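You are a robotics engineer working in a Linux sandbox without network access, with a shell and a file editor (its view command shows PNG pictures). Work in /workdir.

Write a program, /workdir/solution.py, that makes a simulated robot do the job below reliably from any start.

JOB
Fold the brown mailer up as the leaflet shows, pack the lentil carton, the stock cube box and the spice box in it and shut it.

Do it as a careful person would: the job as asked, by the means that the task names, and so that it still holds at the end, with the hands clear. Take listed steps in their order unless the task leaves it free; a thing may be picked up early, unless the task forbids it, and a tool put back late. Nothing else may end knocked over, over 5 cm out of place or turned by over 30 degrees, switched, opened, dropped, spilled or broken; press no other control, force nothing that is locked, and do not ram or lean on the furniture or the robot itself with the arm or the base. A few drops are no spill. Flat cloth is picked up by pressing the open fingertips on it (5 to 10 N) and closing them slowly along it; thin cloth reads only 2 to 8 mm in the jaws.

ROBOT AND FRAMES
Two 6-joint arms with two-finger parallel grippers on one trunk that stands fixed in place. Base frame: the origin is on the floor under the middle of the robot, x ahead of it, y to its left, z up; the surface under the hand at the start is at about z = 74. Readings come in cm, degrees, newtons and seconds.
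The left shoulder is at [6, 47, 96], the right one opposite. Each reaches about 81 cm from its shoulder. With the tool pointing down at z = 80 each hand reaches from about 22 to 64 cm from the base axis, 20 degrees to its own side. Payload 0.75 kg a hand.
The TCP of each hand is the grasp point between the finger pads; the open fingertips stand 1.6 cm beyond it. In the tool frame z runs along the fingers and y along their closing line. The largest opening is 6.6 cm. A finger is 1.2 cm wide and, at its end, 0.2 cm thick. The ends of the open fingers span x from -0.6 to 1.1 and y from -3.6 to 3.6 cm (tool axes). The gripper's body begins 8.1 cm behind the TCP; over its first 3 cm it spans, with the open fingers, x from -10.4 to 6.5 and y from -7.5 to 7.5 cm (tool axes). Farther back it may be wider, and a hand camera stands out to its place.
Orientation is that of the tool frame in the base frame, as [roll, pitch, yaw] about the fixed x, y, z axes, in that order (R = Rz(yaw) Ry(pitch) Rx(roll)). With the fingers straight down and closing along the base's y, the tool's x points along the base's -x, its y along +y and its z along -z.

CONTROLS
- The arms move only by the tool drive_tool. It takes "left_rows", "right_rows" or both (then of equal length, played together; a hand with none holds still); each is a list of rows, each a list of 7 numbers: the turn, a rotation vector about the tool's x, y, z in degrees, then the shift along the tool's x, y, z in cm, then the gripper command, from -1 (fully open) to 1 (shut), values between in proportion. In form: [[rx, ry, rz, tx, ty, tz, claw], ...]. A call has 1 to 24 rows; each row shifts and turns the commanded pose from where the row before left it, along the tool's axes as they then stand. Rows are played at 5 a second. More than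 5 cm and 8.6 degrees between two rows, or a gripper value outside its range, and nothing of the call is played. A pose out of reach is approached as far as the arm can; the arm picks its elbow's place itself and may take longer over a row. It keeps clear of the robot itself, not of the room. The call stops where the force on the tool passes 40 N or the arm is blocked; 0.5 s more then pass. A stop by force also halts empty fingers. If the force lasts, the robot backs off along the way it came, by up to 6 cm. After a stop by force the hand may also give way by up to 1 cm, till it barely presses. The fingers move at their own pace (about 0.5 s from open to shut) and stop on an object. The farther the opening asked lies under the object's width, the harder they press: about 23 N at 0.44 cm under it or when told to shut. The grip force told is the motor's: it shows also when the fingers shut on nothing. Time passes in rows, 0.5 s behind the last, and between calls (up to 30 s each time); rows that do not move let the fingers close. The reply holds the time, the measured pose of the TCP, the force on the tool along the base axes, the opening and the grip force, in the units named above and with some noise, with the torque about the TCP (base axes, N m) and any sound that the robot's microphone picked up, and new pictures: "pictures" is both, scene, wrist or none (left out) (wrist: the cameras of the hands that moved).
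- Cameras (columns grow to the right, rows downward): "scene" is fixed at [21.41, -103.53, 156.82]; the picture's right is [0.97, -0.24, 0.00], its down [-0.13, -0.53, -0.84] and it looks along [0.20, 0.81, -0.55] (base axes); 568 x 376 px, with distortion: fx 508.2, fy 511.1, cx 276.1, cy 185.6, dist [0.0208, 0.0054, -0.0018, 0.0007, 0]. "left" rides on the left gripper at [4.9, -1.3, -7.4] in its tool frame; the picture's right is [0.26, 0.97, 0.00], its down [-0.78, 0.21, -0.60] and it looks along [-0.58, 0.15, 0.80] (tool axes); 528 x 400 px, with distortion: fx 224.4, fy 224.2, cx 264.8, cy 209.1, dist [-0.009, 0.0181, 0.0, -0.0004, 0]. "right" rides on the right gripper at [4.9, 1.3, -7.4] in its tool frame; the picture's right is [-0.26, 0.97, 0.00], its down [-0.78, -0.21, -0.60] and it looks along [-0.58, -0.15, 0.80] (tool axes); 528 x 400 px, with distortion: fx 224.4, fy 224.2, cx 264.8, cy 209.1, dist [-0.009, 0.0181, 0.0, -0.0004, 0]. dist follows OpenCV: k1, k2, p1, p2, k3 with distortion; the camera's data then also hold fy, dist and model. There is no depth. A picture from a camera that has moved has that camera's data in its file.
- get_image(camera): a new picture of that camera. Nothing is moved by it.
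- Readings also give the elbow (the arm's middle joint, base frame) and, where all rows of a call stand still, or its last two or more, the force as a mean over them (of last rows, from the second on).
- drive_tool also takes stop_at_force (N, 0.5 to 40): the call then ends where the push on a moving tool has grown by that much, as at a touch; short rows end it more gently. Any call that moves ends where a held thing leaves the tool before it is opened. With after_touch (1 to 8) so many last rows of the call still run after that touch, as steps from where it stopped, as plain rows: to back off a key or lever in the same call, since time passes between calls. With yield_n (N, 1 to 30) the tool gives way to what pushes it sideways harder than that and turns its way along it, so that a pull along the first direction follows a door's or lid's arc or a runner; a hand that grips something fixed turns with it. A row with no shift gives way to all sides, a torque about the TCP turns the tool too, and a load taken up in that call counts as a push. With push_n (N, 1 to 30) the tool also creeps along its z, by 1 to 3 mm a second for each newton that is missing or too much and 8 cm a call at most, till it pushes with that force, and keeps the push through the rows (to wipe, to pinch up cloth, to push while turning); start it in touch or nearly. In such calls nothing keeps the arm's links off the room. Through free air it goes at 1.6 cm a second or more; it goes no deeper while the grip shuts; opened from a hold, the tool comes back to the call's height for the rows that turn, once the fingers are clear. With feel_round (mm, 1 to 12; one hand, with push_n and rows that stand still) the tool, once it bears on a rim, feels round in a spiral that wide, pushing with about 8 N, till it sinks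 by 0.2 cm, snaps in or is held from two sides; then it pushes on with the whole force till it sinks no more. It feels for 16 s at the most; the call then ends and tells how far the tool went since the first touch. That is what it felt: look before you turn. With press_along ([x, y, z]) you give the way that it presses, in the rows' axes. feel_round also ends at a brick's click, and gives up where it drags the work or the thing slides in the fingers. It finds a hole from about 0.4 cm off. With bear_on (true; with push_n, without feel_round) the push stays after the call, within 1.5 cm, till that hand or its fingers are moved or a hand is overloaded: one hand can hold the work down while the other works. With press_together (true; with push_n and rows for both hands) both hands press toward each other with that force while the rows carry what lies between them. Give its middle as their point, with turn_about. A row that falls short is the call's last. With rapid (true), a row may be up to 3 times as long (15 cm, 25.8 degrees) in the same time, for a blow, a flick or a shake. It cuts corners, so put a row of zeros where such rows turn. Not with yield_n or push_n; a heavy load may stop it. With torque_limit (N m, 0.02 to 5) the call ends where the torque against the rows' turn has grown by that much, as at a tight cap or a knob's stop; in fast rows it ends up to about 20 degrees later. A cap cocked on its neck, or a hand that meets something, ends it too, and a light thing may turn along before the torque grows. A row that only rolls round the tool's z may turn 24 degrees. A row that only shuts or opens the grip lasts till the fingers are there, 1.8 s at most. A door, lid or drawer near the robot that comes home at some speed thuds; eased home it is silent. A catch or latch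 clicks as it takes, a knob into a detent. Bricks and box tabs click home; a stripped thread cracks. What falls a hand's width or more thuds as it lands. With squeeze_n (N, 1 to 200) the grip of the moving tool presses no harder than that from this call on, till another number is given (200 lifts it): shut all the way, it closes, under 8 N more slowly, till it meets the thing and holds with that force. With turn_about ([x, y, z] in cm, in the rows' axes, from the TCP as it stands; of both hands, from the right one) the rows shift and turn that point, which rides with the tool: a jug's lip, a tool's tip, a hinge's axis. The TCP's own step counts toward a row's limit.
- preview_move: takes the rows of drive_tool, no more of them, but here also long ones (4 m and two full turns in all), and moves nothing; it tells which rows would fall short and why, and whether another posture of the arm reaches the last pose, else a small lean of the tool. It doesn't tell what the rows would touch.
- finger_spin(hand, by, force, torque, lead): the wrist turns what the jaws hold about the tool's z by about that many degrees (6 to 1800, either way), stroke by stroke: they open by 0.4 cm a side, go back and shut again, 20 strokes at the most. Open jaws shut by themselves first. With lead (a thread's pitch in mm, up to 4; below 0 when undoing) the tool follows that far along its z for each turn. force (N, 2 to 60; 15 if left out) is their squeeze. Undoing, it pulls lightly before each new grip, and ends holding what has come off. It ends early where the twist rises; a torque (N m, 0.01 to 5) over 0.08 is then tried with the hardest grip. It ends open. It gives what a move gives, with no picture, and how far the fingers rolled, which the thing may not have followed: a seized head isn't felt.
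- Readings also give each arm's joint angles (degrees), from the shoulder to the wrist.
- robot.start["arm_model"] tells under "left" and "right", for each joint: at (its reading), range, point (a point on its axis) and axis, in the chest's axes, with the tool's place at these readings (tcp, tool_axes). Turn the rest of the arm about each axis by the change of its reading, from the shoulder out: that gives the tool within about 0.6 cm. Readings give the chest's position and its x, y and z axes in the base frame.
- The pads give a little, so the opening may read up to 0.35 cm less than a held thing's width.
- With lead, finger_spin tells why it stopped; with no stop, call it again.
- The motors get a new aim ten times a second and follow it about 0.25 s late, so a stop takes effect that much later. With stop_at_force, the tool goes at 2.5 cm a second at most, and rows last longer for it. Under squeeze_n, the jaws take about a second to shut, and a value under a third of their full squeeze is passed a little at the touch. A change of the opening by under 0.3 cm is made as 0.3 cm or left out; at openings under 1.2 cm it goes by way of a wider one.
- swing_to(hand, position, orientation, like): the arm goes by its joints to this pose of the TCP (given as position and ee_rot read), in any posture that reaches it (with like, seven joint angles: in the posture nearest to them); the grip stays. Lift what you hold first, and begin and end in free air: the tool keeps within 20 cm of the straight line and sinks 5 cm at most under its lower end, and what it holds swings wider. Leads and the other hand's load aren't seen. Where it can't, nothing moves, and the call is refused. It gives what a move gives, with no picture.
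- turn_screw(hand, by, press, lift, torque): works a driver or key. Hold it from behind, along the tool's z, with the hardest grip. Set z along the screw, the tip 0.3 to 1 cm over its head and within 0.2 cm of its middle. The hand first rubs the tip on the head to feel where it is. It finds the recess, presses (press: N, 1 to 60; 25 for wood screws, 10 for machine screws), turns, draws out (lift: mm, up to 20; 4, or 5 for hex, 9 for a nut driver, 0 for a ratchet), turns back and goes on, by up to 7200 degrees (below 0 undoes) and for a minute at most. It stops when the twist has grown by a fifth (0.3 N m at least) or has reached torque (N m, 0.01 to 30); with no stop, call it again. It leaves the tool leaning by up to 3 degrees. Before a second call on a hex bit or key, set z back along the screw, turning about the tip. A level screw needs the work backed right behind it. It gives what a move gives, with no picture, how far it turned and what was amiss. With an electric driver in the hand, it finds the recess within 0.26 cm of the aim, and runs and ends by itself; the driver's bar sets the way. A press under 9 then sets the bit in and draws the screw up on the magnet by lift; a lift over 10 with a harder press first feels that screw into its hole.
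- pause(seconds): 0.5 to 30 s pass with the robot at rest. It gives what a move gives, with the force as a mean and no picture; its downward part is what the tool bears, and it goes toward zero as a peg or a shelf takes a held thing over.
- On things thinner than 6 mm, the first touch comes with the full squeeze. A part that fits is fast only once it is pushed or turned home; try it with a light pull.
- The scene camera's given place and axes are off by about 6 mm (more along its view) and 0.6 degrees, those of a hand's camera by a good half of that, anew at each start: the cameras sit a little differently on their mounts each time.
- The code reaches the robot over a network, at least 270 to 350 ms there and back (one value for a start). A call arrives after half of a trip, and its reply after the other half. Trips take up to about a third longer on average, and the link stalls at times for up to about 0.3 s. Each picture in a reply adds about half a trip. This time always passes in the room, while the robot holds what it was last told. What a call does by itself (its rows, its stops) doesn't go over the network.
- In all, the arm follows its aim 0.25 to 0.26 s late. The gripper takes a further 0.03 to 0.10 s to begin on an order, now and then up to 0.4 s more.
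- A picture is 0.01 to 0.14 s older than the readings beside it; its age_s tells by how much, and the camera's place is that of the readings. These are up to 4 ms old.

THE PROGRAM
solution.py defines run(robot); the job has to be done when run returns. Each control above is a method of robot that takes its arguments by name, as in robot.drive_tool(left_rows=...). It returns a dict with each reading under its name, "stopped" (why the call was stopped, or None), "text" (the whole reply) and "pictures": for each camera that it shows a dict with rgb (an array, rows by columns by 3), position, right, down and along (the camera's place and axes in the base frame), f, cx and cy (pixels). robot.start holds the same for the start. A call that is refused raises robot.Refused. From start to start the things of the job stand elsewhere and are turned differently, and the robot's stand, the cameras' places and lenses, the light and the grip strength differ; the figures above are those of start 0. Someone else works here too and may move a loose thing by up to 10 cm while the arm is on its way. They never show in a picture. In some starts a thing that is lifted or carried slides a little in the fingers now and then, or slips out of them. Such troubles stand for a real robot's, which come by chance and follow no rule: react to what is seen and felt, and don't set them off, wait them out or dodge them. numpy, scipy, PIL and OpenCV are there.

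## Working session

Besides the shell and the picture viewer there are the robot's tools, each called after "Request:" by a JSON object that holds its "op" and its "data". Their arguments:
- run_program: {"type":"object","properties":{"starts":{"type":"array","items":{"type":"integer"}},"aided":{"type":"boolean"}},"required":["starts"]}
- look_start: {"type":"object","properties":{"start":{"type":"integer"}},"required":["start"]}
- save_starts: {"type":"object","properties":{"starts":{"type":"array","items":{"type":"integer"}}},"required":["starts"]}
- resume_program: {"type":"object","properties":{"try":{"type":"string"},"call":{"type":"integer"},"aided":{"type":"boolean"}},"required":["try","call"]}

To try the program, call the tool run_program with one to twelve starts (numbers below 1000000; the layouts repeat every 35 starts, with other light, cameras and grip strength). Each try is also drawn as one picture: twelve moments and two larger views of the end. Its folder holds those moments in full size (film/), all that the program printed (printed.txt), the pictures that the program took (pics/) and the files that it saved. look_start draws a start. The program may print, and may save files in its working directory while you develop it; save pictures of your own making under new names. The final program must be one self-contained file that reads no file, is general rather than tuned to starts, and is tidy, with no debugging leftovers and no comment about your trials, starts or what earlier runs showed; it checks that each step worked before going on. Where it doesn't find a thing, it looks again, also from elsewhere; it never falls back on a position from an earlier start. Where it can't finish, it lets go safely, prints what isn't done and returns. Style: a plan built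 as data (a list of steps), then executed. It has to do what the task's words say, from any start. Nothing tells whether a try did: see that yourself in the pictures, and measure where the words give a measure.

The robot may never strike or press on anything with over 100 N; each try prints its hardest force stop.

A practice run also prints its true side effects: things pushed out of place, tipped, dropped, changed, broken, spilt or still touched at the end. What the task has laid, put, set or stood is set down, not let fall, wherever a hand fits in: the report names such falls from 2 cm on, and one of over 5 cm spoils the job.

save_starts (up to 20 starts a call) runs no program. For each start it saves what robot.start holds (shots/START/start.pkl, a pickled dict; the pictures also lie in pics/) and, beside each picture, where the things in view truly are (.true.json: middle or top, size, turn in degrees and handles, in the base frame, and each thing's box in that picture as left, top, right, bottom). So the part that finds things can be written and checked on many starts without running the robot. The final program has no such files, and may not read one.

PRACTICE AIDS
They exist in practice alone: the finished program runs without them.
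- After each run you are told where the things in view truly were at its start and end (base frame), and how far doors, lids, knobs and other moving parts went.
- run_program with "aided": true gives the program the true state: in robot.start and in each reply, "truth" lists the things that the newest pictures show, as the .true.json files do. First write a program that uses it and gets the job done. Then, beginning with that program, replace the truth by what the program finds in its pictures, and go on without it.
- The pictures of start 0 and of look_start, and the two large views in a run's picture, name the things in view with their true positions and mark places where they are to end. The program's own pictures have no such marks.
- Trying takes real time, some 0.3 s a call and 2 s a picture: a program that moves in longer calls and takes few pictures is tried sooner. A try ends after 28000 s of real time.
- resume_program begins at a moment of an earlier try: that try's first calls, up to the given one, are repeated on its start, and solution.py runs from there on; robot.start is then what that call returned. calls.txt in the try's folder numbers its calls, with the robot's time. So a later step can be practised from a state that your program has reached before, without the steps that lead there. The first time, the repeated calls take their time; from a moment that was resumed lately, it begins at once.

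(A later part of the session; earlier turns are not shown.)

Request:
{"op": "run_program", "data": {"starts": [127,134,135,136,137,138,139,140,141,142,143,144], "aided": true}}

```text
start 127: the program ran to its end; ended at 1388 s after 707 calls; force stops 0; side effects: none; picture: runs/078_start127/film.png
truly, at the start (base frame, cm): brown mailer middle [34.6, -3.6, 74.1], turned -81.0 degrees; lentil carton middle [49.8, 31.4, 74.9], turned -119.0 degrees; brown mailer inside top [35.0, -3.5, 74.3], turned -81.0 degrees; stock cube box middle [51.5, 20.6, 74.9], turned -106.0 degrees; spice box middle [52.1, -25.0, 74.9], turned -102.0 degrees; brown mailer left inner wall middle [31.6, 15.4, 74.1], turned to 0.0 degrees (shut 90.0, open 0.0); brown mailer left wall top middle [32.1, 12.2, 74.1], turned to 0.0 degrees (shut 90.0, open 0.0); brown mailer left back ear middle [41.3, 9.7, 74.1], turned to 0.0 degrees (shut 90.0, open 0.0); brown mailer left outer wall middle [32.6, 9.0, 74.1], turned to -0.0 degrees (shut 90.0, open 0.0); brown mailer left lid wing middle [50.2, 9.9, 74.1], turned to 0.0 degrees (shut 90.0, open 0.0); brown mailer right outer wall middle [36.6, -16.2, 74.1], turned to -0.0 degrees (shut 90.0, open 0.0); brown mailer right front ear middle [27.9, -16.9, 74.1], turned to -0.0 degrees (shut 90.0, open 0.0); brown mailer left front ear middle [24.1, 7.0, 74.1], turned to -0.0 degrees (shut 90.0, open 0.0); brown mailer right wall top middle [37.1, -19.4, 74.1], turned to 0.0 degrees (shut 90.0, open 0.0); brown mailer front wall middle [25.9, -5.0, 74.1], turned to 0.0 degrees (shut 90.0, open 0.0); brown mailer right back ear middle [45.1, -14.2, 74.1], turned to 0.0 degrees (shut 90.0, open 0.0)
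truly, at the end (base frame, cm): brown mailer left wall top middle [38.1, 11.1, 79.9], turned to 94.8 degrees (shut 90.0, open 0.0); brown mailer right wall top middle [38.0, -8.0, 80.0], turned to 81.9 degrees (shut 90.0, open 0.0); brown mailer left outer wall middle [38.1, 11.4, 77.1], turned to 89.6 degrees (shut 90.0, open 0.0); brown mailer right outer wall middle [38.0, -8.3, 77.1], turned to 89.6 degrees (shut 90.0, open 0.0); brown mailer left lid wing middle [38.1, 10.1, 77.6], turned to 93.1 degrees (shut 90.0, open 0.0); brown mailer left inner wall middle [38.1, 10.7, 77.0], turned to 84.8 degrees (shut 90.0, open 0.0); brown mailer right inner wall middle [38.0, -7.6, 77.2], turned to 97.3 degrees (shut 90.0, open 0.0); brown mailer right lid wing middle [38.0, -7.1, 77.6], turned to 91.4 degrees (shut 90.0, open 0.0); eight-sided hub middle [26.0, -38.5, 77.9], turned -90.0 degrees; brown mailer lid middle [38.1, 1.6, 79.8], turned to 90.7 degrees (shut 90.0, open 0.0); brown mailer front wall middle [32.1, 1.6, 77.0], turned to 89.1 degrees (shut 90.0, open 0.0); brown mailer tuck flap middle [32.4, 1.6, 77.0], turned to 88.9 degrees (shut 90.0, open 0.0); marble foot middle [40.0, -38.5, 76.7], turned -90.0 degrees; brown mailer back wall middle [43.9, 1.5, 77.1], turned to 91.3 degrees (shut 90.0, open 0.0); yoghurt maker cover middle [34.2, 56.0, 79.6], turned 180.0 degrees; square post middle [54.5, -43.0, 75.2], turned -98.0 degrees
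truly, parts that move: brown mailer left inner wall turns from 90 (shut) to 0 (open) degrees: 0 at the start, 0 to 109.1 on the way, 84.8 at the end; brown mailer left wall top turns from 90 (shut) to 0 (open) degrees: 0 at the start, -0.3 to 98.7 on the way, 94.8 at the end; brown mailer left back ear turns from 90 (shut) to 0 (open) degrees: 0 at the start, -37.9 to 164.4 on the way, 89.6 at the end; brown mailer left outer wall turns from 90 (shut) to 0 (open) degrees: -0 at the start, -0.2 to 90.6 on the way, 89.6 at the end; brown mailer left lid wing turns from 90 (shut) to 0 (open) degrees: 0 at the start, -0.6 to 161.4 on the way, 93.1 at the end; brown mailer right outer wall turns from 90 (shut) to 0 (open) degrees: -0 at the start, -0.2 to 90.5 on the way, 89.6 at the end; brown mailer right front ear turns from 90 (shut) to 0 (open) degrees: -0 at the start, -36.4 to 157.5 on the way, 89.5 at the end; brown mailer left front ear turns from 90 (shut) to 0 (open) degrees: -0 at the start, -30 to 163.7 on the way, 89.5 at the end
done

start 134: the program ran to its end; ended at 1320 s after 641 calls; force stops 0; side effects: none; picture: runs/078_start134/film.png
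truly, at the start (base frame, cm): brown mailer middle [34.7, 2.4, 74.1], turned -95.0 degrees; lentil carton middle [42.7, 31.7, 74.9], turned -101.0 degrees; brown mailer inside top [35.1, 2.4, 74.3], turned -95.0 degrees; stock cube box middle [48.9, 19.6, 74.9], turned -114.0 degrees; spice box middle [56.3, -22.9, 74.9], turned -73.0 degrees; brown mailer left wall top middle [36.0, 18.3, 74.1], turned to 0.0 degrees (shut 90.0, open 0.0); brown mailer left inner wall middle [36.3, 21.5, 74.1], turned to 0.0 degrees (shut 90.0, open 0.0); brown mailer left outer wall middle [35.7, 15.1, 74.1], turned to -0.0 degrees (shut 90.0, open 0.0); brown mailer left back ear middle [44.3, 13.8, 74.1], turned to 0.0 degrees (shut 90.0, open 0.0); brown mailer left front ear middle [27.0, 15.2, 74.1], turned to -0.0 degrees (shut 90.0, open 0.0); brown mailer right front ear middle [25.0, -8.9, 74.1], turned to -0.0 degrees (shut 90.0, open 0.0); brown mailer left lid wing middle [53.1, 11.7, 74.1], turned to 0.0 degrees (shut 90.0, open 0.0); brown mailer right outer wall middle [33.6, -10.3, 74.1], turned to -0.0 degrees (shut 90.0, open 0.0); brown mailer right wall top middle [33.3, -13.5, 74.1], turned to 0.0 degrees (shut 90.0, open 0.0); brown mailer back wall middle [43.5, 1.7, 74.1], turned to -0.0 degrees (shut 90.0, open 0.0); brown mailer right inner wall middle [33.1, -16.7, 74.1], turned to 0.0 degrees (shut 90.0, open 0.0)
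truly, at the end (base frame, cm): brown mailer left wall top middle [38.8, 10.5, 80.0], turned to 81.1 degrees (shut 90.0, open 0.0); brown mailer right wall top middle [39.3, -8.6, 80.0], turned to 82.6 degrees (shut 90.0, open 0.0); brown mailer left outer wall middle [38.8, 10.8, 77.1], turned to 89.6 degrees (shut 90.0, open 0.0); brown mailer right outer wall middle [39.4, -8.9, 77.1], turned to 89.6 degrees (shut 90.0, open 0.0); brown mailer left inner wall middle [38.8, 10.1, 77.2], turned to 98.1 degrees (shut 90.0, open 0.0); brown mailer left lid wing middle [38.8, 9.5, 77.6], turned to 93.7 degrees (shut 90.0, open 0.0); brown mailer right inner wall middle [39.3, -8.2, 77.2], turned to 96.6 degrees (shut 90.0, open 0.0); brown mailer right lid wing middle [39.3, -7.4, 77.6], turned to 98.3 degrees (shut 90.0, open 0.0); eight-sided hub middle [26.0, -38.5, 77.9], turned -90.0 degrees; brown mailer lid middle [39.1, 1.0, 79.7], turned to 91.1 degrees (shut 90.0, open 0.0); brown mailer front wall middle [33.1, 0.8, 77.0], turned to 89.2 degrees (shut 90.0, open 0.0); brown mailer tuck flap middle [33.4, 0.8, 76.9], turned to 88.5 degrees (shut 90.0, open 0.0); marble foot middle [40.0, -38.5, 76.7], turned -90.0 degrees; brown mailer back wall middle [44.9, 1.1, 77.1], turned to 91.2 degrees (shut 90.0, open 0.0); square post middle [54.5, -43.0, 75.2], turned -98.0 degrees; yoghurt maker cover middle [34.2, 56.0, 79.6], turned 180.0 degrees
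truly, parts that move: brown mailer left wall top turns from 90 (shut) to 0 (open) degrees: 0 at the start, -0.1 to 98.7 on the way, 81.1 at the end; brown mailer left inner wall turns from 90 (shut) to 0 (open) degrees: 0 at the start, 0 to 110.8 on the way, 98.1 at the end; brown mailer left outer wall turns from 90 (shut) to 0 (open) degrees: -0 at the start, -0.2 to 90.5 on the way, 89.6 at the end; brown mailer left back ear turns from 90 (shut) to 0 (open) degrees: 0 at the start, -40.1 to 162.3 on the way, 89.5 at the end; brown mailer left front ear turns from 90 (shut) to 0 (open) degrees: -0 at the start, -30.3 to 162 on the way, 89.5 at the end; brown mailer right front ear turns from 90 (shut) to 0 (open) degrees: -0 at the start, -36.8 to 158.1 on the way, 89.5 at the end; brown mailer left lid wing turns from 90 (shut) to 0 (open) degrees: 0 at the start, 0 to 162.7 on the way, 93.7 at the end; brown mailer right outer wall turns from 90 (shut) to 0 (open) degrees: -0 at the start, -0.2 to 90.5 on the way, 89.6 at the end
done

start 135: the program ran to its end; ended at 1359 s after 653 calls; force stops 0; side effects: none; picture: runs/078_start135/film.png
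truly, at the start (base frame, cm): brown mailer middle [30.8, 0.0, 74.1], turned -113.0 degrees; lentil carton middle [42.0, 25.5, 74.9], turned -116.0 degrees; brown mailer inside top [31.1, -0.2, 74.3], turned -113.0 degrees; stock cube box middle [54.9, 18.8, 74.9], turned -66.0 degrees; spice box middle [52.2, -23.8, 74.9], turned -127.0 degrees; brown mailer right back ear middle [34.0, -14.5, 74.1], turned to 0.0 degrees (shut 90.0, open 0.0); brown mailer right outer wall middle [25.8, -11.7, 74.1], turned to -0.0 degrees (shut 90.0, open 0.0); brown mailer right wall top middle [24.5, -14.7, 74.1], turned to 0.0 degrees (shut 90.0, open 0.0); brown mailer left front ear middle [27.6, 14.5, 74.1], turned to -0.0 degrees (shut 90.0, open 0.0); brown mailer left outer wall middle [35.8, 11.7, 74.1], turned to -0.0 degrees (shut 90.0, open 0.0); brown mailer left wall top middle [37.1, 14.7, 74.1], turned to 0.0 degrees (shut 90.0, open 0.0); brown mailer left inner wall middle [38.3, 17.6, 74.1], turned to 0.0 degrees (shut 90.0, open 0.0); brown mailer right inner wall middle [23.2, -17.6, 74.1], turned to 0.0 degrees (shut 90.0, open 0.0); brown mailer right lid wing middle [42.7, -16.9, 74.1], turned to 0.0 degrees (shut 90.0, open 0.0); brown mailer back wall middle [38.9, -3.5, 74.1], turned to -0.0 degrees (shut 90.0, open 0.0); brown mailer left back ear middle [43.5, 7.7, 74.1], turned to 0.0 degrees (shut 90.0, open 0.0)
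truly, at the end (base frame, cm): brown mailer right wall top middle [38.5, -8.4, 80.0], turned to 85.2 degrees (shut 90.0, open 0.0); brown mailer left wall top middle [38.8, 10.6, 80.0], turned to 88.6 degrees (shut 90.0, open 0.0); brown mailer right outer wall middle [38.5, -8.8, 77.1], turned to 89.5 degrees (shut 90.0, open 0.0); brown mailer left outer wall middle [38.8, 11.0, 77.1], turned to 89.5 degrees (shut 90.0, open 0.0); brown mailer right inner wall middle [38.5, -8.0, 77.2], turned to 94.0 degrees (shut 90.0, open 0.0); brown mailer right lid wing middle [38.6, -7.4, 77.6], turned to 96.0 degrees (shut 90.0, open 0.0); brown mailer left inner wall middle [38.8, 10.2, 77.1], turned to 90.7 degrees (shut 90.0, open 0.0); brown mailer left lid wing middle [38.8, 9.7, 77.6], turned to 93.8 degrees (shut 90.0, open 0.0); eight-sided hub middle [26.0, -38.5, 77.9], turned -90.0 degrees; brown mailer lid middle [38.7, 1.1, 79.7], turned to 91.0 degrees (shut 90.0, open 0.0); brown mailer front wall middle [32.7, 1.2, 77.0], turned to 89.2 degrees (shut 90.0, open 0.0); brown mailer tuck flap middle [33.0, 1.2, 76.9], turned to 88.5 degrees (shut 90.0, open 0.0); marble foot middle [40.0, -38.5, 76.7], turned -90.0 degrees; brown mailer back wall middle [44.5, 1.0, 77.1], turned to 91.3 degrees (shut 90.0, open 0.0); yoghurt maker cover middle [34.2, 56.0, 79.6], turned 180.0 degrees; square post middle [54.5, -43.0, 75.2], turned -98.0 degrees
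truly, parts that move: brown mailer right back ear turns from 90 (shut) to 0 (open) degrees: 0 at the start, -13.2 to 162.2 on the way, 89.5 at the end; brown mailer right outer wall turns from 90 (shut) to 0 (open) degrees: -0 at the start, -0.2 to 90.5 on the way, 89.5 at the end; brown mailer right wall top turns from 90 (shut) to 0 (open) degrees: 0 at the start, -0.2 to 98.8 on the way, 85.2 at the end; brown mailer left front ear turns from 90 (shut) to 0 (open) degrees: -0 at the start, -30 to 162.2 on the way, 89.5 at the end; brown mailer left outer wall turns from 90 (shut) to 0 (open) degrees: -0 at the start, -0.2 to 90.6 on the way, 89.5 at the end; brown mailer left wall top turns from 90 (shut) to 0 (open) degrees: 0 at the start, 0 to 98.8 on the way, 88.6 at the end; brown mailer left inner wall turns from 90 (shut) to 0 (open) degrees: 0 at the start, 0 to 108.9 on the way, 90.7 at the end; brown mailer right inner wall turns from 90 (shut) to 0 (open) degrees: 0 at the start, 0 to 106.2 on the way, 94 at the end
done

start 136: the program ran to its end; ended at 1325 s after 649 calls; force stops 0; side effects: none; picture: runs/078_start136/film.png
truly, at the start (base frame, cm): brown mailer middle [33.7, -4.3, 74.1], turned -92.0 degrees; lentil carton middle [49.2, 29.7, 74.9], turned -79.0 degrees; brown mailer inside top [34.1, -4.4, 74.3], turned -92.0 degrees; stock cube box middle [55.6, 17.4, 74.9], turned -89.0 degrees; spice box middle [52.9, -26.2, 74.9], turned -94.0 degrees; brown mailer right back ear middle [41.9, -16.8, 74.1], turned to 0.0 degrees (shut 90.0, open 0.0); brown mailer right outer wall middle [33.2, -17.1, 74.1], turned to -0.0 degrees (shut 90.0, open 0.0); brown mailer right wall top middle [33.1, -20.3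, 74.1], turned to 0.0 degrees (shut 90.0, open 0.0); brown mailer right inner wall middle [32.9, -23.5, 74.1], turned to 0.0 degrees (shut 90.0, open 0.0); brown mailer back wall middle [42.5, -4.7, 74.1], turned to -0.0 degrees (shut 90.0, open 0.0); brown mailer right lid wing middle [50.8, -15.9, 74.1], turned to 0.0 degrees (shut 90.0, open 0.0); brown mailer right front ear middle [24.6, -16.1, 74.1], turned to -0.0 degrees (shut 90.0, open 0.0); brown mailer lid middle [51.2, -5.0, 74.1], turned to -0.0 degrees (shut 90.0, open 0.0); brown mailer front wall middle [25.0, -4.0, 74.1], turned to 0.0 degrees (shut 90.0, open 0.0); brown mailer left inner wall middle [34.5, 14.8, 74.1], turned to 0.0 degrees (shut 90.0, open 0.0); brown mailer left wall top middle [34.4, 11.6, 74.1], turned to 0.0 degrees (shut 90.0, open 0.0)
truly, at the end (base frame, cm): brown mailer left wall top middle [38.3, 10.8, 80.0], turned to 87.9 degrees (shut 90.0, open 0.0); brown mailer right wall top middle [38.6, -8.3, 80.0], turned to 82.7 degrees (shut 90.0, open 0.0); brown mailer left outer wall middle [38.3, 11.1, 77.1], turned to 89.5 degrees (shut 90.0, open 0.0); brown mailer left inner wall middle [38.3, 10.4, 77.1], turned to 91.4 degrees (shut 90.0, open 0.0); brown mailer left lid wing middle [38.3, 9.8, 77.6], turned to 93.1 degrees (shut 90.0, open 0.0); brown mailer right outer wall middle [38.6, -8.6, 77.1], turned to 89.6 degrees (shut 90.0, open 0.0); brown mailer right inner wall middle [38.6, -7.9, 77.2], turned to 96.5 degrees (shut 90.0, open 0.0); brown mailer right lid wing middle [38.6, -7.2, 77.6], turned to 98.2 degrees (shut 90.0, open 0.0); eight-sided hub middle [26.0, -38.5, 77.9], turned -90.0 degrees; brown mailer lid middle [38.5, 1.2, 79.7], turned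 to 91.0 degrees (shut 90.0, open 0.0); brown mailer front wall middle [32.5, 1.1, 77.0], turned to 89.1 degrees (shut 90.0, open 0.0); brown mailer tuck flap middle [32.8, 1.1, 76.9], turned to 88.5 degrees (shut 90.0, open 0.0); marble foot middle [40.0, -38.5, 76.7], turned -90.0 degrees; brown mailer back wall middle [44.3, 1.3, 77.1], turned to 91.3 degrees (shut 90.0, open 0.0); yoghurt maker cover middle [34.2, 56.0, 79.6], turned 180.0 degrees; square post middle [54.5, -43.0, 75.2], turned -98.0 degrees
truly, parts that move: brown mailer right back ear turns from 90 (shut) to 0 (open) degrees: 0 at the start, -15.3 to 160.6 on the way, 89.5 at the end; brown mailer right outer wall turns from 90 (shut) to 0 (open) degrees: -0 at the start, -0.2 to 90.5 on the way, 89.6 at the end; brown mailer right wall top turns from 90 (shut) to 0 (open) degrees: 0 at the start, -0.2 to 98.3 on the way, 82.7 at the end; brown mailer right inner wall turns from 90 (shut) to 0 (open) degrees: 0 at the start, 0 to 109.9 on the way, 96.5 at the end; brown mailer back wall turns from 90 (shut) to 0 (open) degrees: -0 at the start, -0 to 148.9 on the way, 91.3 at the end; brown mailer right lid wing turns from 90 (shut) to 0 (open) degrees: 0 at the start, -1.5 to 170.6 on the way, 98.2 at the end; brown mailer right front ear turns from 90 (shut) to 0 (open) degrees: -0 at the start, -36.7 to 159.9 on the way, 89.5 at the end; brown mailer lid turns from 90 (shut) to 0 (open) degrees: -0 at the start, -5.9 to 91 on the way, 91 at the end
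done

start 137: the program ran to its end; ended at 1386 s after 653 calls; force stops 0; side effects: none; picture: runs/078_start137/film.png
truly, at the start (base frame, cm): brown mailer middle [33.4, -4.3, 74.1], turned -90.0 degrees; lentil carton middle [46.1, 32.3, 74.9], turned -57.0 degrees; brown mailer inside top [33.8, -4.3, 74.3], turned -90.0 degrees; stock cube box middle [54.4, 18.4, 74.9], turned -71.0 degrees; spice box middle [59.8, -19.1, 74.9], turned -61.0 degrees; brown mailer left inner wall middle [33.5, 14.9, 74.1], turned to 0.0 degrees (shut 90.0, open 0.0); brown mailer left wall top middle [33.5, 11.7, 74.1], turned to 0.0 degrees (shut 90.0, open 0.0); brown mailer left outer wall middle [33.5, 8.5, 74.1], turned to -0.0 degrees (shut 90.0, open 0.0); brown mailer left front ear middle [24.8, 7.9, 74.1], turned to -0.0 degrees (shut 90.0, open 0.0); brown mailer left back ear middle [42.1, 7.8, 74.1], turned to 0.0 degrees (shut 90.0, open 0.0); brown mailer front wall middle [24.6, -4.2, 74.1], turned to 0.0 degrees (shut 90.0, open 0.0); brown mailer left lid wing middle [51.0, 6.4, 74.1], turned to 0.0 degrees (shut 90.0, open 0.0); brown mailer back wall middle [42.2, -4.3, 74.1], turned to -0.0 degrees (shut 90.0, open 0.0); brown mailer right front ear middle [24.6, -16.3, 74.1], turned to -0.0 degrees (shut 90.0, open 0.0); brown mailer right outer wall middle [33.3, -17.0, 74.1], turned to -0.0 degrees (shut 90.0, open 0.0); brown mailer right wall top middle [33.3, -20.3, 74.1], turned to 0.0 degrees (shut 90.0, open 0.0)
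truly, at the end (base frame, cm): brown mailer right wall top middle [38.3, -8.7, 80.0], turned to 81.1 degrees (shut 90.0, open 0.0); brown mailer left wall top middle [38.7, 10.4, 80.0], turned to 81.5 degrees (shut 90.0, open 0.0); brown mailer right outer wall middle [38.3, -9.0, 77.1], turned to 89.6 degrees (shut 90.0, open 0.0); brown mailer left outer wall middle [38.7, 10.7, 77.1], turned to 89.6 degrees (shut 90.0, open 0.0); brown mailer right inner wall middle [38.3, -8.3, 77.2], turned to 98.1 degrees (shut 90.0, open 0.0); brown mailer right lid wing middle [38.3, -7.6, 77.6], turned to 95.9 degrees (shut 90.0, open 0.0); brown mailer left inner wall middle [38.7, 10.0, 77.2], turned to 97.8 degrees (shut 90.0, open 0.0); brown mailer left lid wing middle [38.7, 9.5, 77.6], turned to 92.9 degrees (shut 90.0, open 0.0); eight-sided hub middle [26.0, -38.5, 77.9], turned -90.0 degrees; brown mailer lid middle [38.5, 0.9, 79.7], turned to 91.0 degrees (shut 90.0, open 0.0); brown mailer front wall middle [32.6, 1.0, 77.0], turned to 89.1 degrees (shut 90.0, open 0.0); brown mailer tuck flap middle [32.9, 1.0, 76.9], turned to 88.6 degrees (shut 90.0, open 0.0); marble foot middle [40.0, -38.5, 76.7], turned -90.0 degrees; brown mailer back wall middle [44.3, 0.7, 77.1], turned to 91.3 degrees (shut 90.0, open 0.0); square post middle [54.5, -43.0, 75.2], turned -98.0 degrees; yoghurt maker cover middle [34.2, 56.0, 79.6], turned 180.0 degrees
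truly, parts that move: brown mailer left inner wall turns from 90 (shut) to 0 (open) degrees: 0 at the start, 0 to 110.2 on the way, 97.8 at the end; brown mailer left wall top turns from 90 (shut) to 0 (open) degrees: 0 at the start, -1.2 to 98.6 on the way, 81.5 at the end; brown mailer left outer wall turns from 90 (shut) to 0 (open) degrees: -0 at the start, -0.2 to 90.6 on the way, 89.6 at the end; brown mailer left front ear turns from 90 (shut) to 0 (open) degrees: -0 at the start, -33.4 to 166.7 on the way, 89.5 at the end; brown mailer left back ear turns from 90 (shut) to 0 (open) degrees: 0 at the start, -39.5 to 161.8 on the way, 89.8 at the end; brown mailer front wall turns from 90 (shut) to 0 (open) degrees: 0 at the start, 0 to 149.6 on the way, 89.1 at the end; brown mailer left lid wing turns from 90 (shut) to 0 (open) degrees: 0 at the start, 0 to 161.2 on the way, 92.9 at the end; brown mailer back wall turns from 90 (shut) to 0 (open) degrees: -0 at the start, -0 to 149.6 on the way, 91.3 at the end
done

start 138: the program ran to its end; ended at 1298 s after 623 calls; force stops 1, the hardest at 40 N; side effects: none; picture: runs/078_start138/film.png
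truly, at the start (base frame, cm): brown mailer middle [33.5, -8.6, 74.1], turned -77.0 degrees; lentil carton middle [45.6, 31.2, 74.9], turned -105.0 degrees; brown mailer inside top [33.9, -8.5, 74.3], turned -77.0 degrees; stock cube box middle [60.9, 12.3, 74.9], turned -82.0 degrees; spice box middle [49.2, -25.1, 74.9], turned -88.0 degrees; brown mailer left inner wall middle [29.3, 10.1, 74.1], turned to 0.0 degrees (shut 90.0, open 0.0); brown mailer left wall top middle [30.0, 7.0, 74.1], turned to 0.0 degrees (shut 90.0, open 0.0); brown mailer left outer wall middle [30.7, 3.9, 74.1], turned to -0.0 degrees (shut 90.0, open 0.0); brown mailer left back ear middle [39.3, 5.1, 74.1], turned to 0.0 degrees (shut 90.0, open 0.0); brown mailer right outer wall middle [36.3, -21.0, 74.1], turned to -0.0 degrees (shut 90.0, open 0.0); brown mailer right wall top middle [37.0, -24.2, 74.1], turned to 0.0 degrees (shut 90.0, open 0.0); brown mailer right inner wall middle [37.7, -27.3, 74.1], turned to 0.0 degrees (shut 90.0, open 0.0); brown mailer right back ear middle [44.6, -18.5, 74.1], turned to 0.0 degrees (shut 90.0, open 0.0); brown mailer left front ear middle [22.4, 1.3, 74.1], turned to -0.0 degrees (shut 90.0, open 0.0); brown mailer right front ear middle [27.7, -22.3, 74.1], turned to -0.0 degrees (shut 90.0, open 0.0); brown mailer left lid wing middle [48.3, 5.9, 74.1], turned to 0.0 degrees (shut 90.0, open 0.0)
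truly, at the end (base frame, cm): brown mailer right wall top middle [37.7, -8.5, 80.0], turned to 83.6 degrees (shut 90.0, open 0.0); brown mailer left wall top middle [39.3, 10.4, 80.0], turned to 81.5 degrees (shut 90.0, open 0.0); brown mailer right outer wall middle [37.7, -8.9, 77.1], turned to 89.6 degrees (shut 90.0, open 0.0); brown mailer right inner wall middle [37.8, -8.2, 77.2], turned to 95.6 degrees (shut 90.0, open 0.0); brown mailer right lid wing middle [37.8, -7.5, 77.6], turned to 95.9 degrees (shut 90.0, open 0.0); brown mailer left outer wall middle [39.3, 10.8, 77.1], turned to 89.6 degrees (shut 90.0, open 0.0); brown mailer left inner wall middle [39.2, 10.1, 77.2], turned to 97.8 degrees (shut 90.0, open 0.0); brown mailer left lid wing middle [39.2, 9.5, 77.6], turned to 92.3 degrees (shut 90.0, open 0.0); eight-sided hub middle [26.0, -38.5, 77.9], turned -90.0 degrees; brown mailer lid middle [38.5, 0.9, 79.7], turned to 91.0 degrees (shut 90.0, open 0.0); brown mailer front wall middle [32.6, 1.4, 77.0], turned to 89.1 degrees (shut 90.0, open 0.0); brown mailer tuck flap middle [32.9, 1.4, 76.9], turned to 88.6 degrees (shut 90.0, open 0.0); marble foot middle [40.0, -38.5, 76.7], turned -90.0 degrees; brown mailer back wall middle [44.3, 0.5, 77.1], turned to 91.3 degrees (shut 90.0, open 0.0); yoghurt maker cover middle [34.2, 56.0, 79.6], turned 180.0 degrees; square post middle [54.5, -43.0, 75.2], turned -98.0 degrees
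truly, parts that move: brown mailer left inner wall turns from 90 (shut) to 0 (open) degrees: 0 at the start, 0 to 110.6 on the way, 97.8 at the end; brown mailer left wall top turns from 90 (shut) to 0 (open) degrees: 0 at the start, -0.1 to 98.9 on the way, 81.5 at the end; brown mailer left outer wall turns from 90 (shut) to 0 (open) degrees: -0 at the start, -0.2 to 90.5 on the way, 89.6 at the end; brown mailer left back ear turns from 90 (shut) to 0 (open) degrees: 0 at the start, -37.4 to 161.1 on the way, 89.5 at the end; brown mailer right outer wall turns from 90 (shut) to 0 (open) degrees: -0 at the start, -0.2 to 90.6 on the way, 89.6 at the end; brown mailer right wall top turns from 90 (shut) to 0 (open) degrees: 0 at the start, -0.2 to 98.8 on the way, 83.6 at the end; brown mailer right inner wall turns from 90 (shut) to 0 (open) degrees: 0 at the start, 0 to 106.2 on the way, 95.6 at the end; brown mailer right back ear turns from 90 (shut) to 0 (open) degrees: 0 at the start, -13.2 to 161.9 on the way, 89.5 at the end
done

start 139: the program ran to its end; ended at 1270 s after 625 calls; force stops 0; side effects: none; picture: runs/078_start139/film.png
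truly, at the start (base frame, cm): brown mailer middle [36.0, 1.8, 74.1], turned -99.0 degrees; lentil carton middle [41.9, 32.1, 74.9], turned -119.0 degrees; brown mailer inside top [36.4, 1.7, 74.3], turned -99.0 degrees; stock cube box middle [54.1, 24.4, 74.9], turned -91.0 degrees; spice box middle [57.5, -21.5, 74.9], turned -82.0 degrees; brown mailer right outer wall middle [34.1, -10.8, 74.1], turned to -0.0 degrees (shut 90.0, open 0.0); brown mailer right wall top middle [33.6, -14.0, 74.1], turned to 0.0 degrees (shut 90.0, open 0.0); brown mailer right inner wall middle [33.1, -17.2, 74.1], turned to 0.0 degrees (shut 90.0, open 0.0); brown mailer right front ear middle [25.6, -8.9, 74.1], turned to -0.0 degrees (shut 90.0, open 0.0); brown mailer right back ear middle [42.7, -11.5, 74.1], turned to 0.0 degrees (shut 90.0, open 0.0); brown mailer front wall middle [27.3, 3.1, 74.1], turned to 0.0 degrees (shut 90.0, open 0.0); brown mailer back wall middle [44.7, 0.5, 74.1], turned to -0.0 degrees (shut 90.0, open 0.0); brown mailer left front ear middle [29.2, 15.0, 74.1], turned to -0.0 degrees (shut 90.0, open 0.0); brown mailer left outer wall middle [37.9, 14.4, 74.1], turned to -0.0 degrees (shut 90.0, open 0.0); brown mailer left wall top middle [38.3, 17.6, 74.1], turned to 0.0 degrees (shut 90.0, open 0.0); brown mailer right lid wing middle [51.7, -11.5, 74.1], turned to 0.0 degrees (shut 90.0, open 0.0)
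truly, at the end (base frame, cm): brown mailer right wall top middle [39.0, -8.3, 80.0], turned to 81.8 degrees (shut 90.0, open 0.0); brown mailer left wall top middle [39.1, 10.7, 80.0], turned to 83.9 degrees (shut 90.0, open 0.0); brown mailer right outer wall middle [39.0, -8.7, 77.1], turned to 89.6 degrees (shut 90.0, open 0.0); brown mailer left outer wall middle [39.1, 11.0, 77.1], turned to 89.5 degrees (shut 90.0, open 0.0); brown mailer right inner wall middle [39.1, -7.9, 77.2], turned to 97.4 degrees (shut 90.0, open 0.0); brown mailer left lid wing middle [39.1, 9.9, 77.6], turned to 89.9 degrees (shut 90.0, open 0.0); brown mailer left inner wall middle [39.1, 10.3, 77.2], turned to 95.4 degrees (shut 90.0, open 0.0); brown mailer right lid wing middle [39.0, -7.3, 77.6], turned to 95.8 degrees (shut 90.0, open 0.0); eight-sided hub middle [26.0, -38.5, 77.9], turned -90.0 degrees; brown mailer lid middle [39.1, 1.2, 79.7], turned to 91.0 degrees (shut 90.0, open 0.0); brown mailer front wall middle [33.1, 1.2, 77.0], turned to 89.1 degrees (shut 90.0, open 0.0); brown mailer tuck flap middle [33.5, 1.2, 76.9], turned to 88.6 degrees (shut 90.0, open 0.0); marble foot middle [40.0, -38.5, 76.7], turned -90.0 degrees; brown mailer back wall middle [44.9, 1.2, 77.1], turned to 91.3 degrees (shut 90.0, open 0.0); yoghurt maker cover middle [34.2, 56.0, 79.6], turned 180.0 degrees; square post middle [54.5, -43.0, 75.2], turned -98.0 degrees
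truly, parts that move: brown mailer right outer wall turns from 90 (shut) to 0 (open) degrees: -0 at the start, -0.2 to 90.5 on the way, 89.6 at the end; brown mailer right wall top turns from 90 (shut) to 0 (open) degrees: 0 at the start, -0.1 to 98.2 on the way, 81.8 at the end; brown mailer right inner wall turns from 90 (shut) to 0 (open) degrees: 0 at the start, 0 to 109.5 on the way, 97.4 at the end; brown mailer right front ear turns from 90 (shut) to 0 (open) degrees: -0 at the start, -36.6 to 160 on the way, 89.5 at the end; brown mailer right back ear turns from 90 (shut) to 0 (open) degrees: 0 at the start, -14.2 to 161.7 on the way, 89.5 at the end; brown mailer front wall turns from 90 (shut) to 0 (open) degrees: 0 at the start, 0 to 149.2 on the way, 89.1 at the end; brown mailer back wall turns from 90 (shut) to 0 (open) degrees: -0 at the start, -0 to 148.4 on the way, 91.3 at the end; brown mailer left front ear turns from 90 (shut) to 0 (open) degrees: -0 at the start, -32 to 165 on the way, 89.5 at the end
done

start 140: the program ran to its end; ended at 1330 s after 669 calls; force stops 0; side effects: none; picture: runs/078_start140/film.png
truly, at the start (base frame, cm): brown mailer middle [33.6, -3.4, 74.1], turned -93.0 degrees; lentil carton middle [42.1, 25.1, 74.9], turned -101.0 degrees; brown mailer inside top [34.0, -3.4, 74.3], turned -93.0 degrees; stock cube box middle [47.4, 14.7, 74.9], turned -113.0 degrees; spice box middle [50.0, -24.7, 74.9], turned -75.0 degrees; brown mailer left inner wall middle [34.6, 15.8, 74.1], turned to 0.0 degrees (shut 90.0, open 0.0); brown mailer left wall top middle [34.4, 12.6, 74.1], turned to 0.0 degrees (shut 90.0, open 0.0); brown mailer left back ear middle [42.9, 8.3, 74.1], turned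 to 0.0 degrees (shut 90.0, open 0.0); brown mailer left outer wall middle [34.3, 9.4, 74.1], turned to -0.0 degrees (shut 90.0, open 0.0); brown mailer left lid wing middle [51.7, 6.5, 74.1], turned to 0.0 degrees (shut 90.0, open 0.0); brown mailer left front ear middle [25.6, 9.1, 74.1], turned to -0.0 degrees (shut 90.0, open 0.0); brown mailer right outer wall middle [33.0, -16.1, 74.1], turned to -0.0 degrees (shut 90.0, open 0.0); brown mailer right wall top middle [32.8, -19.4, 74.1], turned to 0.0 degrees (shut 90.0, open 0.0); brown mailer right back ear middle [41.7, -15.9, 74.1], turned to 0.0 degrees (shut 90.0, open 0.0); brown mailer back wall middle [42.4, -3.8, 74.1], turned to -0.0 degrees (shut 90.0, open 0.0); brown mailer right front ear middle [24.4, -15.0, 74.1], turned to -0.0 degrees (shut 90.0, open 0.0)
truly, at the end (base frame, cm): brown mailer left wall top middle [38.3, 10.7, 80.0], turned to 82.4 degrees (shut 90.0, open 0.0); brown mailer right wall top middle [38.3, -8.4, 80.0], turned to 83.1 degrees (shut 90.0, open 0.0); brown mailer left outer wall middle [38.3, 11.0, 77.1], turned to 89.6 degrees (shut 90.0, open 0.0); brown mailer right outer wall middle [38.3, -8.7, 77.1], turned to 89.6 degrees (shut 90.0, open 0.0); brown mailer left inner wall middle [38.3, 10.3, 77.2], turned to 96.8 degrees (shut 90.0, open 0.0); brown mailer left lid wing middle [38.3, 9.7, 77.6], turned to 93.1 degrees (shut 90.0, open 0.0); brown mailer right inner wall middle [38.3, -8.0, 77.2], turned to 96.1 degrees (shut 90.0, open 0.0); brown mailer right lid wing middle [38.3, -7.4, 77.6], turned to 95.4 degrees (shut 90.0, open 0.0); eight-sided hub middle [26.0, -38.5, 77.9], turned -90.0 degrees; brown mailer lid middle [38.3, 1.1, 79.7], turned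 to 91.0 degrees (shut 90.0, open 0.0); brown mailer front wall middle [32.4, 1.2, 77.0], turned to 89.1 degrees (shut 90.0, open 0.0); brown mailer tuck flap middle [32.7, 1.2, 76.9], turned to 88.6 degrees (shut 90.0, open 0.0); marble foot middle [40.0, -38.5, 76.7], turned -90.0 degrees; brown mailer back wall middle [44.1, 1.1, 77.1], turned to 91.3 degrees (shut 90.0, open 0.0); yoghurt maker cover middle [34.2, 56.0, 79.6], turned 180.0 degrees; square post middle [54.5, -43.0, 75.2], turned -98.0 degrees
truly, parts that move: brown mailer left inner wall turns from 90 (shut) to 0 (open) degrees: 0 at the start, 0 to 109.6 on the way, 96.8 at the end; brown mailer left wall top turns from 90 (shut) to 0 (open) degrees: 0 at the start, -0.1 to 98.8 on the way, 82.4 at the end; brown mailer left back ear turns from 90 (shut) to 0 (open) degrees: 0 at the start, -39.4 to 161.7 on the way, 89.5 at the end; brown mailer left outer wall turns from 90 (shut) to 0 (open) degrees: -0 at the start, -0.2 to 90.6 on the way, 89.6 at the end; brown mailer left lid wing turns from 90 (shut) to 0 (open) degrees: 0 at the start, 0 to 161.8 on the way, 93.1 at the end; brown mailer left front ear turns from 90 (shut) to 0 (open) degrees: -0 at the start, -31.3 to 162.8 on the way, 89.5 at the end; brown mailer right outer wall turns from 90 (shut) to 0 (open) degrees: -0 at the start, -0.2 to 90.5 on the way, 89.6 at the end; brown mailer right wall top turns from 90 (shut) to 0 (open) degrees: 0 at the start, 0 to 98.9 on the way, 83.1 at the end
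done

start 141: the program ran to its end; ended at 1306 s after 647 calls; force stops 0; side effects: none; picture: runs/078_start141/film.png
truly, at the start (base frame, cm): brown mailer middle [31.2, -1.5, 74.1], turned -68.0 degrees; lentil carton middle [43.7, 27.7, 74.9], turned -89.0 degrees; brown mailer inside top [31.6, -1.4, 74.3], turned -68.0 degrees; stock cube box middle [53.2, 21.8, 74.9], turned -88.0 degrees; spice box middle [54.1, -15.7, 74.9], turned -126.0 degrees; brown mailer right outer wall middle [36.1, -13.3, 74.1], turned to -0.0 degrees (shut 90.0, open 0.0); brown mailer right wall top middle [37.3, -16.3, 74.1], turned to 0.0 degrees (shut 90.0, open 0.0); brown mailer right front ear middle [27.8, -16.0, 74.1], turned to -0.0 degrees (shut 90.0, open 0.0); brown mailer right inner wall middle [38.5, -19.2, 74.1], turned to 0.0 degrees (shut 90.0, open 0.0); brown mailer right back ear middle [43.8, -9.4, 74.1], turned to 0.0 degrees (shut 90.0, open 0.0); brown mailer front wall middle [23.1, -4.9, 74.1], turned to 0.0 degrees (shut 90.0, open 0.0); brown mailer left lid wing middle [43.3, 15.2, 74.1], turned to 0.0 degrees (shut 90.0, open 0.0); brown mailer back wall middle [39.3, 1.9, 74.1], turned to -0.0 degrees (shut 90.0, open 0.0); brown mailer left back ear middle [34.6, 13.0, 74.1], turned to 0.0 degrees (shut 90.0, open 0.0); yoghurt maker cover middle [34.2, 56.0, 79.6], turned 180.0 degrees; brown mailer right lid wing middle [51.6, -4.8, 74.1], turned to 0.0 degrees (shut 90.0, open 0.0)
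truly, at the end (base frame, cm): brown mailer left wall top middle [38.8, 11.3, 79.9], turned to 90.5 degrees (shut 90.0, open 0.0); brown mailer right wall top middle [39.4, -7.8, 80.0], turned to 83.9 degrees (shut 90.0, open 0.0); brown mailer left outer wall middle [38.8, 11.6, 77.1], turned to 89.5 degrees (shut 90.0, open 0.0); brown mailer right outer wall middle [39.4, -8.1, 77.1], turned to 89.5 degrees (shut 90.0, open 0.0); brown mailer left inner wall middle [38.8, 10.9, 77.1], turned to 88.8 degrees (shut 90.0, open 0.0); brown mailer left lid wing middle [38.9, 10.3, 77.6], turned to 94.4 degrees (shut 90.0, open 0.0); brown mailer right inner wall middle [39.4, -7.4, 77.2], turned to 95.3 degrees (shut 90.0, open 0.0); brown mailer right lid wing middle [39.3, -6.8, 77.6], turned to 95.1 degrees (shut 90.0, open 0.0); eight-sided hub middle [26.0, -38.5, 77.9], turned -90.0 degrees; brown mailer lid middle [39.1, 1.7, 79.7], turned to 91.0 degrees (shut 90.0, open 0.0); brown mailer front wall middle [33.2, 1.6, 77.0], turned to 89.1 degrees (shut 90.0, open 0.0); brown mailer tuck flap middle [33.5, 1.6, 76.9], turned to 88.6 degrees (shut 90.0, open 0.0); marble foot middle [40.0, -38.5, 76.7], turned -90.0 degrees; brown mailer back wall middle [44.9, 1.9, 77.1], turned to 91.3 degrees (shut 90.0, open 0.0); yoghurt maker cover middle [34.2, 56.0, 79.6], turned 180.0 degrees; square post middle [54.5, -43.0, 75.2], turned -98.0 degrees
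truly, parts that move: brown mailer right outer wall turns from 90 (shut) to 0 (open) degrees: -0 at the start, -0.2 to 90.5 on the way, 89.5 at the end; brown mailer right wall top turns from 90 (shut) to 0 (open) degrees: 0 at the start, -0.1 to 98.1 on the way, 83.9 at the end; brown mailer right front ear turns from 90 (shut) to 0 (open) degrees: -0 at the start, -36.8 to 158.7 on the way, 89.5 at the end; brown mailer right inner wall turns from 90 (shut) to 0 (open) degrees: 0 at the start, 0 to 99.1 on the way, 95.3 at the end; brown mailer right back ear turns from 90 (shut) to 0 (open) degrees: 0 at the start, -16.5 to 160.6 on the way, 89.5 at the end; brown mailer front wall turns from 90 (shut) to 0 (open) degrees: 0 at the start, 0 to 149.3 on the way, 89.1 at the end; brown mailer left lid wing turns from 90 (shut) to 0 (open) degrees: 0 at the start, 0 to 164 on the way, 94.4 at the end; brown mailer back wall turns from 90 (shut) to 0 (open) degrees: -0 at the start, -0.6 to 149.3 on the way, 91.3 at the end
done

start 142: the program ran to its end; ended at 1446 s after 704 calls; force stops 0; side effects: none; picture: runs/078_start142/film.png
truly, at the start (base frame, cm): brown mailer middle [28.7, -0.3, 74.1], turned -72.0 degrees; lentil carton middle [52.8, 27.2, 74.9], turned -98.0 degrees; brown mailer inside top [29.1, -0.2, 74.3], turned -72.0 degrees; stock cube box middle [58.7, 16.9, 74.9], turned -73.0 degrees; spice box middle [57.2, -24.7, 74.9], turned -84.0 degrees; brown mailer right outer wall middle [32.6, -12.4, 74.1], turned to -0.0 degrees (shut 90.0, open 0.0); brown mailer right wall top middle [33.6, -15.5, 74.1], turned to 0.0 degrees (shut 90.0, open 0.0); brown mailer right back ear middle [40.6, -9.1, 74.1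], turned to 0.0 degrees (shut 90.0, open 0.0); brown mailer right inner wall middle [34.6, -18.5, 74.1], turned to 0.0 degrees (shut 90.0, open 0.0); brown mailer right front ear middle [24.2, -14.5, 74.1], turned to -0.0 degrees (shut 90.0, open 0.0); brown mailer back wall middle [37.1, 2.4, 74.1], turned to -0.0 degrees (shut 90.0, open 0.0); brown mailer front wall middle [20.3, -3.0, 74.1], turned to 0.0 degrees (shut 90.0, open 0.0); brown mailer right lid wing middle [48.7, -5.2, 74.1], turned to 0.0 degrees (shut 90.0, open 0.0); brown mailer lid middle [45.3, 5.1, 74.1], turned to -0.0 degrees (shut 90.0, open 0.0); brown mailer left back ear middle [33.2, 13.9, 74.1], turned to 0.0 degrees (shut 90.0, open 0.0); brown mailer left lid wing middle [42.0, 15.4, 74.1], turned to 0.0 degrees (shut 90.0, open 0.0)
truly, at the end (base frame, cm): brown mailer left wall top middle [38.3, 10.9, 79.9], turned to 91.4 degrees (shut 90.0, open 0.0); brown mailer right wall top middle [38.1, -8.1, 80.0], turned to 83.2 degrees (shut 90.0, open 0.0); brown mailer left outer wall middle [38.3, 11.3, 77.1], turned to 89.5 degrees (shut 90.0, open 0.0); brown mailer right outer wall middle [38.1, -8.5, 77.1], turned to 89.6 degrees (shut 90.0, open 0.0); brown mailer left inner wall middle [38.3, 10.5, 77.1], turned to 87.9 degrees (shut 90.0, open 0.0); brown mailer right inner wall middle [38.1, -7.7, 77.2], turned to 96.0 degrees (shut 90.0, open 0.0); brown mailer left lid wing middle [38.2, 9.9, 77.6], turned to 95.2 degrees (shut 90.0, open 0.0); brown mailer right lid wing middle [38.1, -7.1, 77.6], turned to 95.8 degrees (shut 90.0, open 0.0); eight-sided hub middle [26.0, -38.5, 77.9], turned -90.0 degrees; brown mailer lid middle [38.2, 1.4, 79.7], turned to 91.0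 degrees (shut 90.0, open 0.0); brown mailer front wall middle [32.2, 1.4, 77.0], turned to 89.1 degrees (shut 90.0, open 0.0); brown mailer tuck flap middle [32.6, 1.4, 76.9], turned to 88.6 degrees (shut 90.0, open 0.0); marble foot middle [40.0, -38.5, 76.7], turned -90.0 degrees; brown mailer back wall middle [44.0, 1.4, 77.1], turned to 91.3 degrees (shut 90.0, open 0.0); yoghurt maker cover middle [34.2, 56.0, 79.6], turned 180.0 degrees; square post middle [54.5, -43.0, 75.2], turned -98.0 degrees
truly, parts that move: brown mailer right outer wall turns from 90 (shut) to 0 (open) degrees: -0 at the start, -0.2 to 90.5 on the way, 89.6 at the end; brown mailer right wall top turns from 90 (shut) to 0 (open) degrees: 0 at the start, -0.2 to 98.5 on the way, 83.2 at the end; brown mailer right back ear turns from 90 (shut) to 0 (open) degrees: 0 at the start, -13.7 to 162.8 on the way, 89.5 at the end; brown mailer right inner wall turns from 90 (shut) to 0 (open) degrees: 0 at the start, 0 to 109.5 on the way, 96 at the end; brown mailer right front ear turns from 90 (shut) to 0 (open) degrees: -0 at the start, -36.4 to 157 on the way, 89.5 at the end; brown mailer back wall turns from 90 (shut) to 0 (open) degrees: -0 at the start, -0 to 148.2 on the way, 91.3 at the end; brown mailer front wall turns from 90 (shut) to 0 (open) degrees: 0 at the start, 0 to 148.9 on the way, 89.1 at the end; brown mailer right lid wing turns from 90 (shut) to 0 (open) degrees: 0 at the start, -1.5 to 166.2 on the way, 95.8 at the end
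done

start 143: the program ran to its end; ended at 1328 s after 651 calls; force stops 0; side effects: none; picture: runs/078_start143/film.png
truly, at the start (base frame, cm): brown mailer middle [36.3, -7.9, 74.1], turned -66.0 degrees; lentil carton middle [42.5, 26.2, 74.9], turned -60.0 degrees; brown mailer inside top [36.7, -7.7, 74.3], turned -66.0 degrees; stock cube box middle [46.7, 18.0, 74.9], turned -91.0 degrees; spice box middle [54.0, -23.8, 74.9], turned -83.0 degrees; brown mailer right front ear middle [33.4, -22.5, 74.1], turned to -0.0 degrees (shut 90.0, open 0.0); brown mailer right outer wall middle [41.6, -19.5, 74.1], turned to -0.0 degrees (shut 90.0, open 0.0); brown mailer right wall top middle [42.9, -22.4, 74.1], turned to 0.0 degrees (shut 90.0, open 0.0); brown mailer right inner wall middle [44.2, -25.3, 74.1], turned to 0.0 degrees (shut 90.0, open 0.0); brown mailer left back ear middle [39.2, 6.7, 74.1], turned to 0.0 degrees (shut 90.0, open 0.0); brown mailer left inner wall middle [28.4, 9.6, 74.1], turned to 0.0 degrees (shut 90.0, open 0.0); brown mailer front wall middle [28.3, -11.5, 74.1], turned to 0.0 degrees (shut 90.0, open 0.0); brown mailer left wall top middle [29.7, 6.7, 74.1], turned to 0.0 degrees (shut 90.0, open 0.0); brown mailer left lid wing middle [47.8, 9.2, 74.1], turned to 0.0 degrees (shut 90.0, open 0.0); brown mailer right back ear middle [49.2, -15.3, 74.1], turned to 0.0 degrees (shut 90.0, open 0.0); brown mailer left outer wall middle [31.0, 3.7, 74.1], turned to -0.0 degrees (shut 90.0, open 0.0)
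truly, at the end (base frame, cm): brown mailer right wall top middle [38.5, -8.6, 80.0], turned to 82.4 degrees (shut 90.0, open 0.0); brown mailer left wall top middle [38.8, 10.5, 80.0], turned to 82.3 degrees (shut 90.0, open 0.0); brown mailer right outer wall middle [38.5, -8.9, 77.1], turned to 89.6 degrees (shut 90.0, open 0.0); brown mailer right inner wall middle [38.5, -8.2, 77.2], turned to 96.9 degrees (shut 90.0, open 0.0); brown mailer right lid wing middle [38.5, -7.5, 77.6], turned to 96.4 degrees (shut 90.0, open 0.0); brown mailer left outer wall middle [38.8, 10.8, 77.1], turned to 89.6 degrees (shut 90.0, open 0.0); brown mailer left inner wall middle [38.8, 10.1, 77.2], turned to 97.0 degrees (shut 90.0, open 0.0); brown mailer left lid wing middle [38.8, 9.5, 77.6], turned to 92.4 degrees (shut 90.0, open 0.0); eight-sided hub middle [26.0, -38.5, 77.9], turned -90.0 degrees; brown mailer lid middle [38.7, 0.9, 79.7], turned to 91.0 degrees (shut 90.0, open 0.0); brown mailer front wall middle [32.7, 1.0, 77.0], turned to 89.1 degrees (shut 90.0, open 0.0); brown mailer tuck flap middle [33.0, 1.0, 76.9], turned to 88.6 degrees (shut 90.0, open 0.0); marble foot middle [40.0, -38.5, 76.7], turned -90.0 degrees; brown mailer back wall middle [44.5, 0.8, 77.1], turned to 91.3 degrees (shut 90.0, open 0.0); yoghurt maker cover middle [34.2, 56.0, 79.6], turned 180.0 degrees; square post middle [54.5, -43.0, 75.2], turned -98.0 degrees
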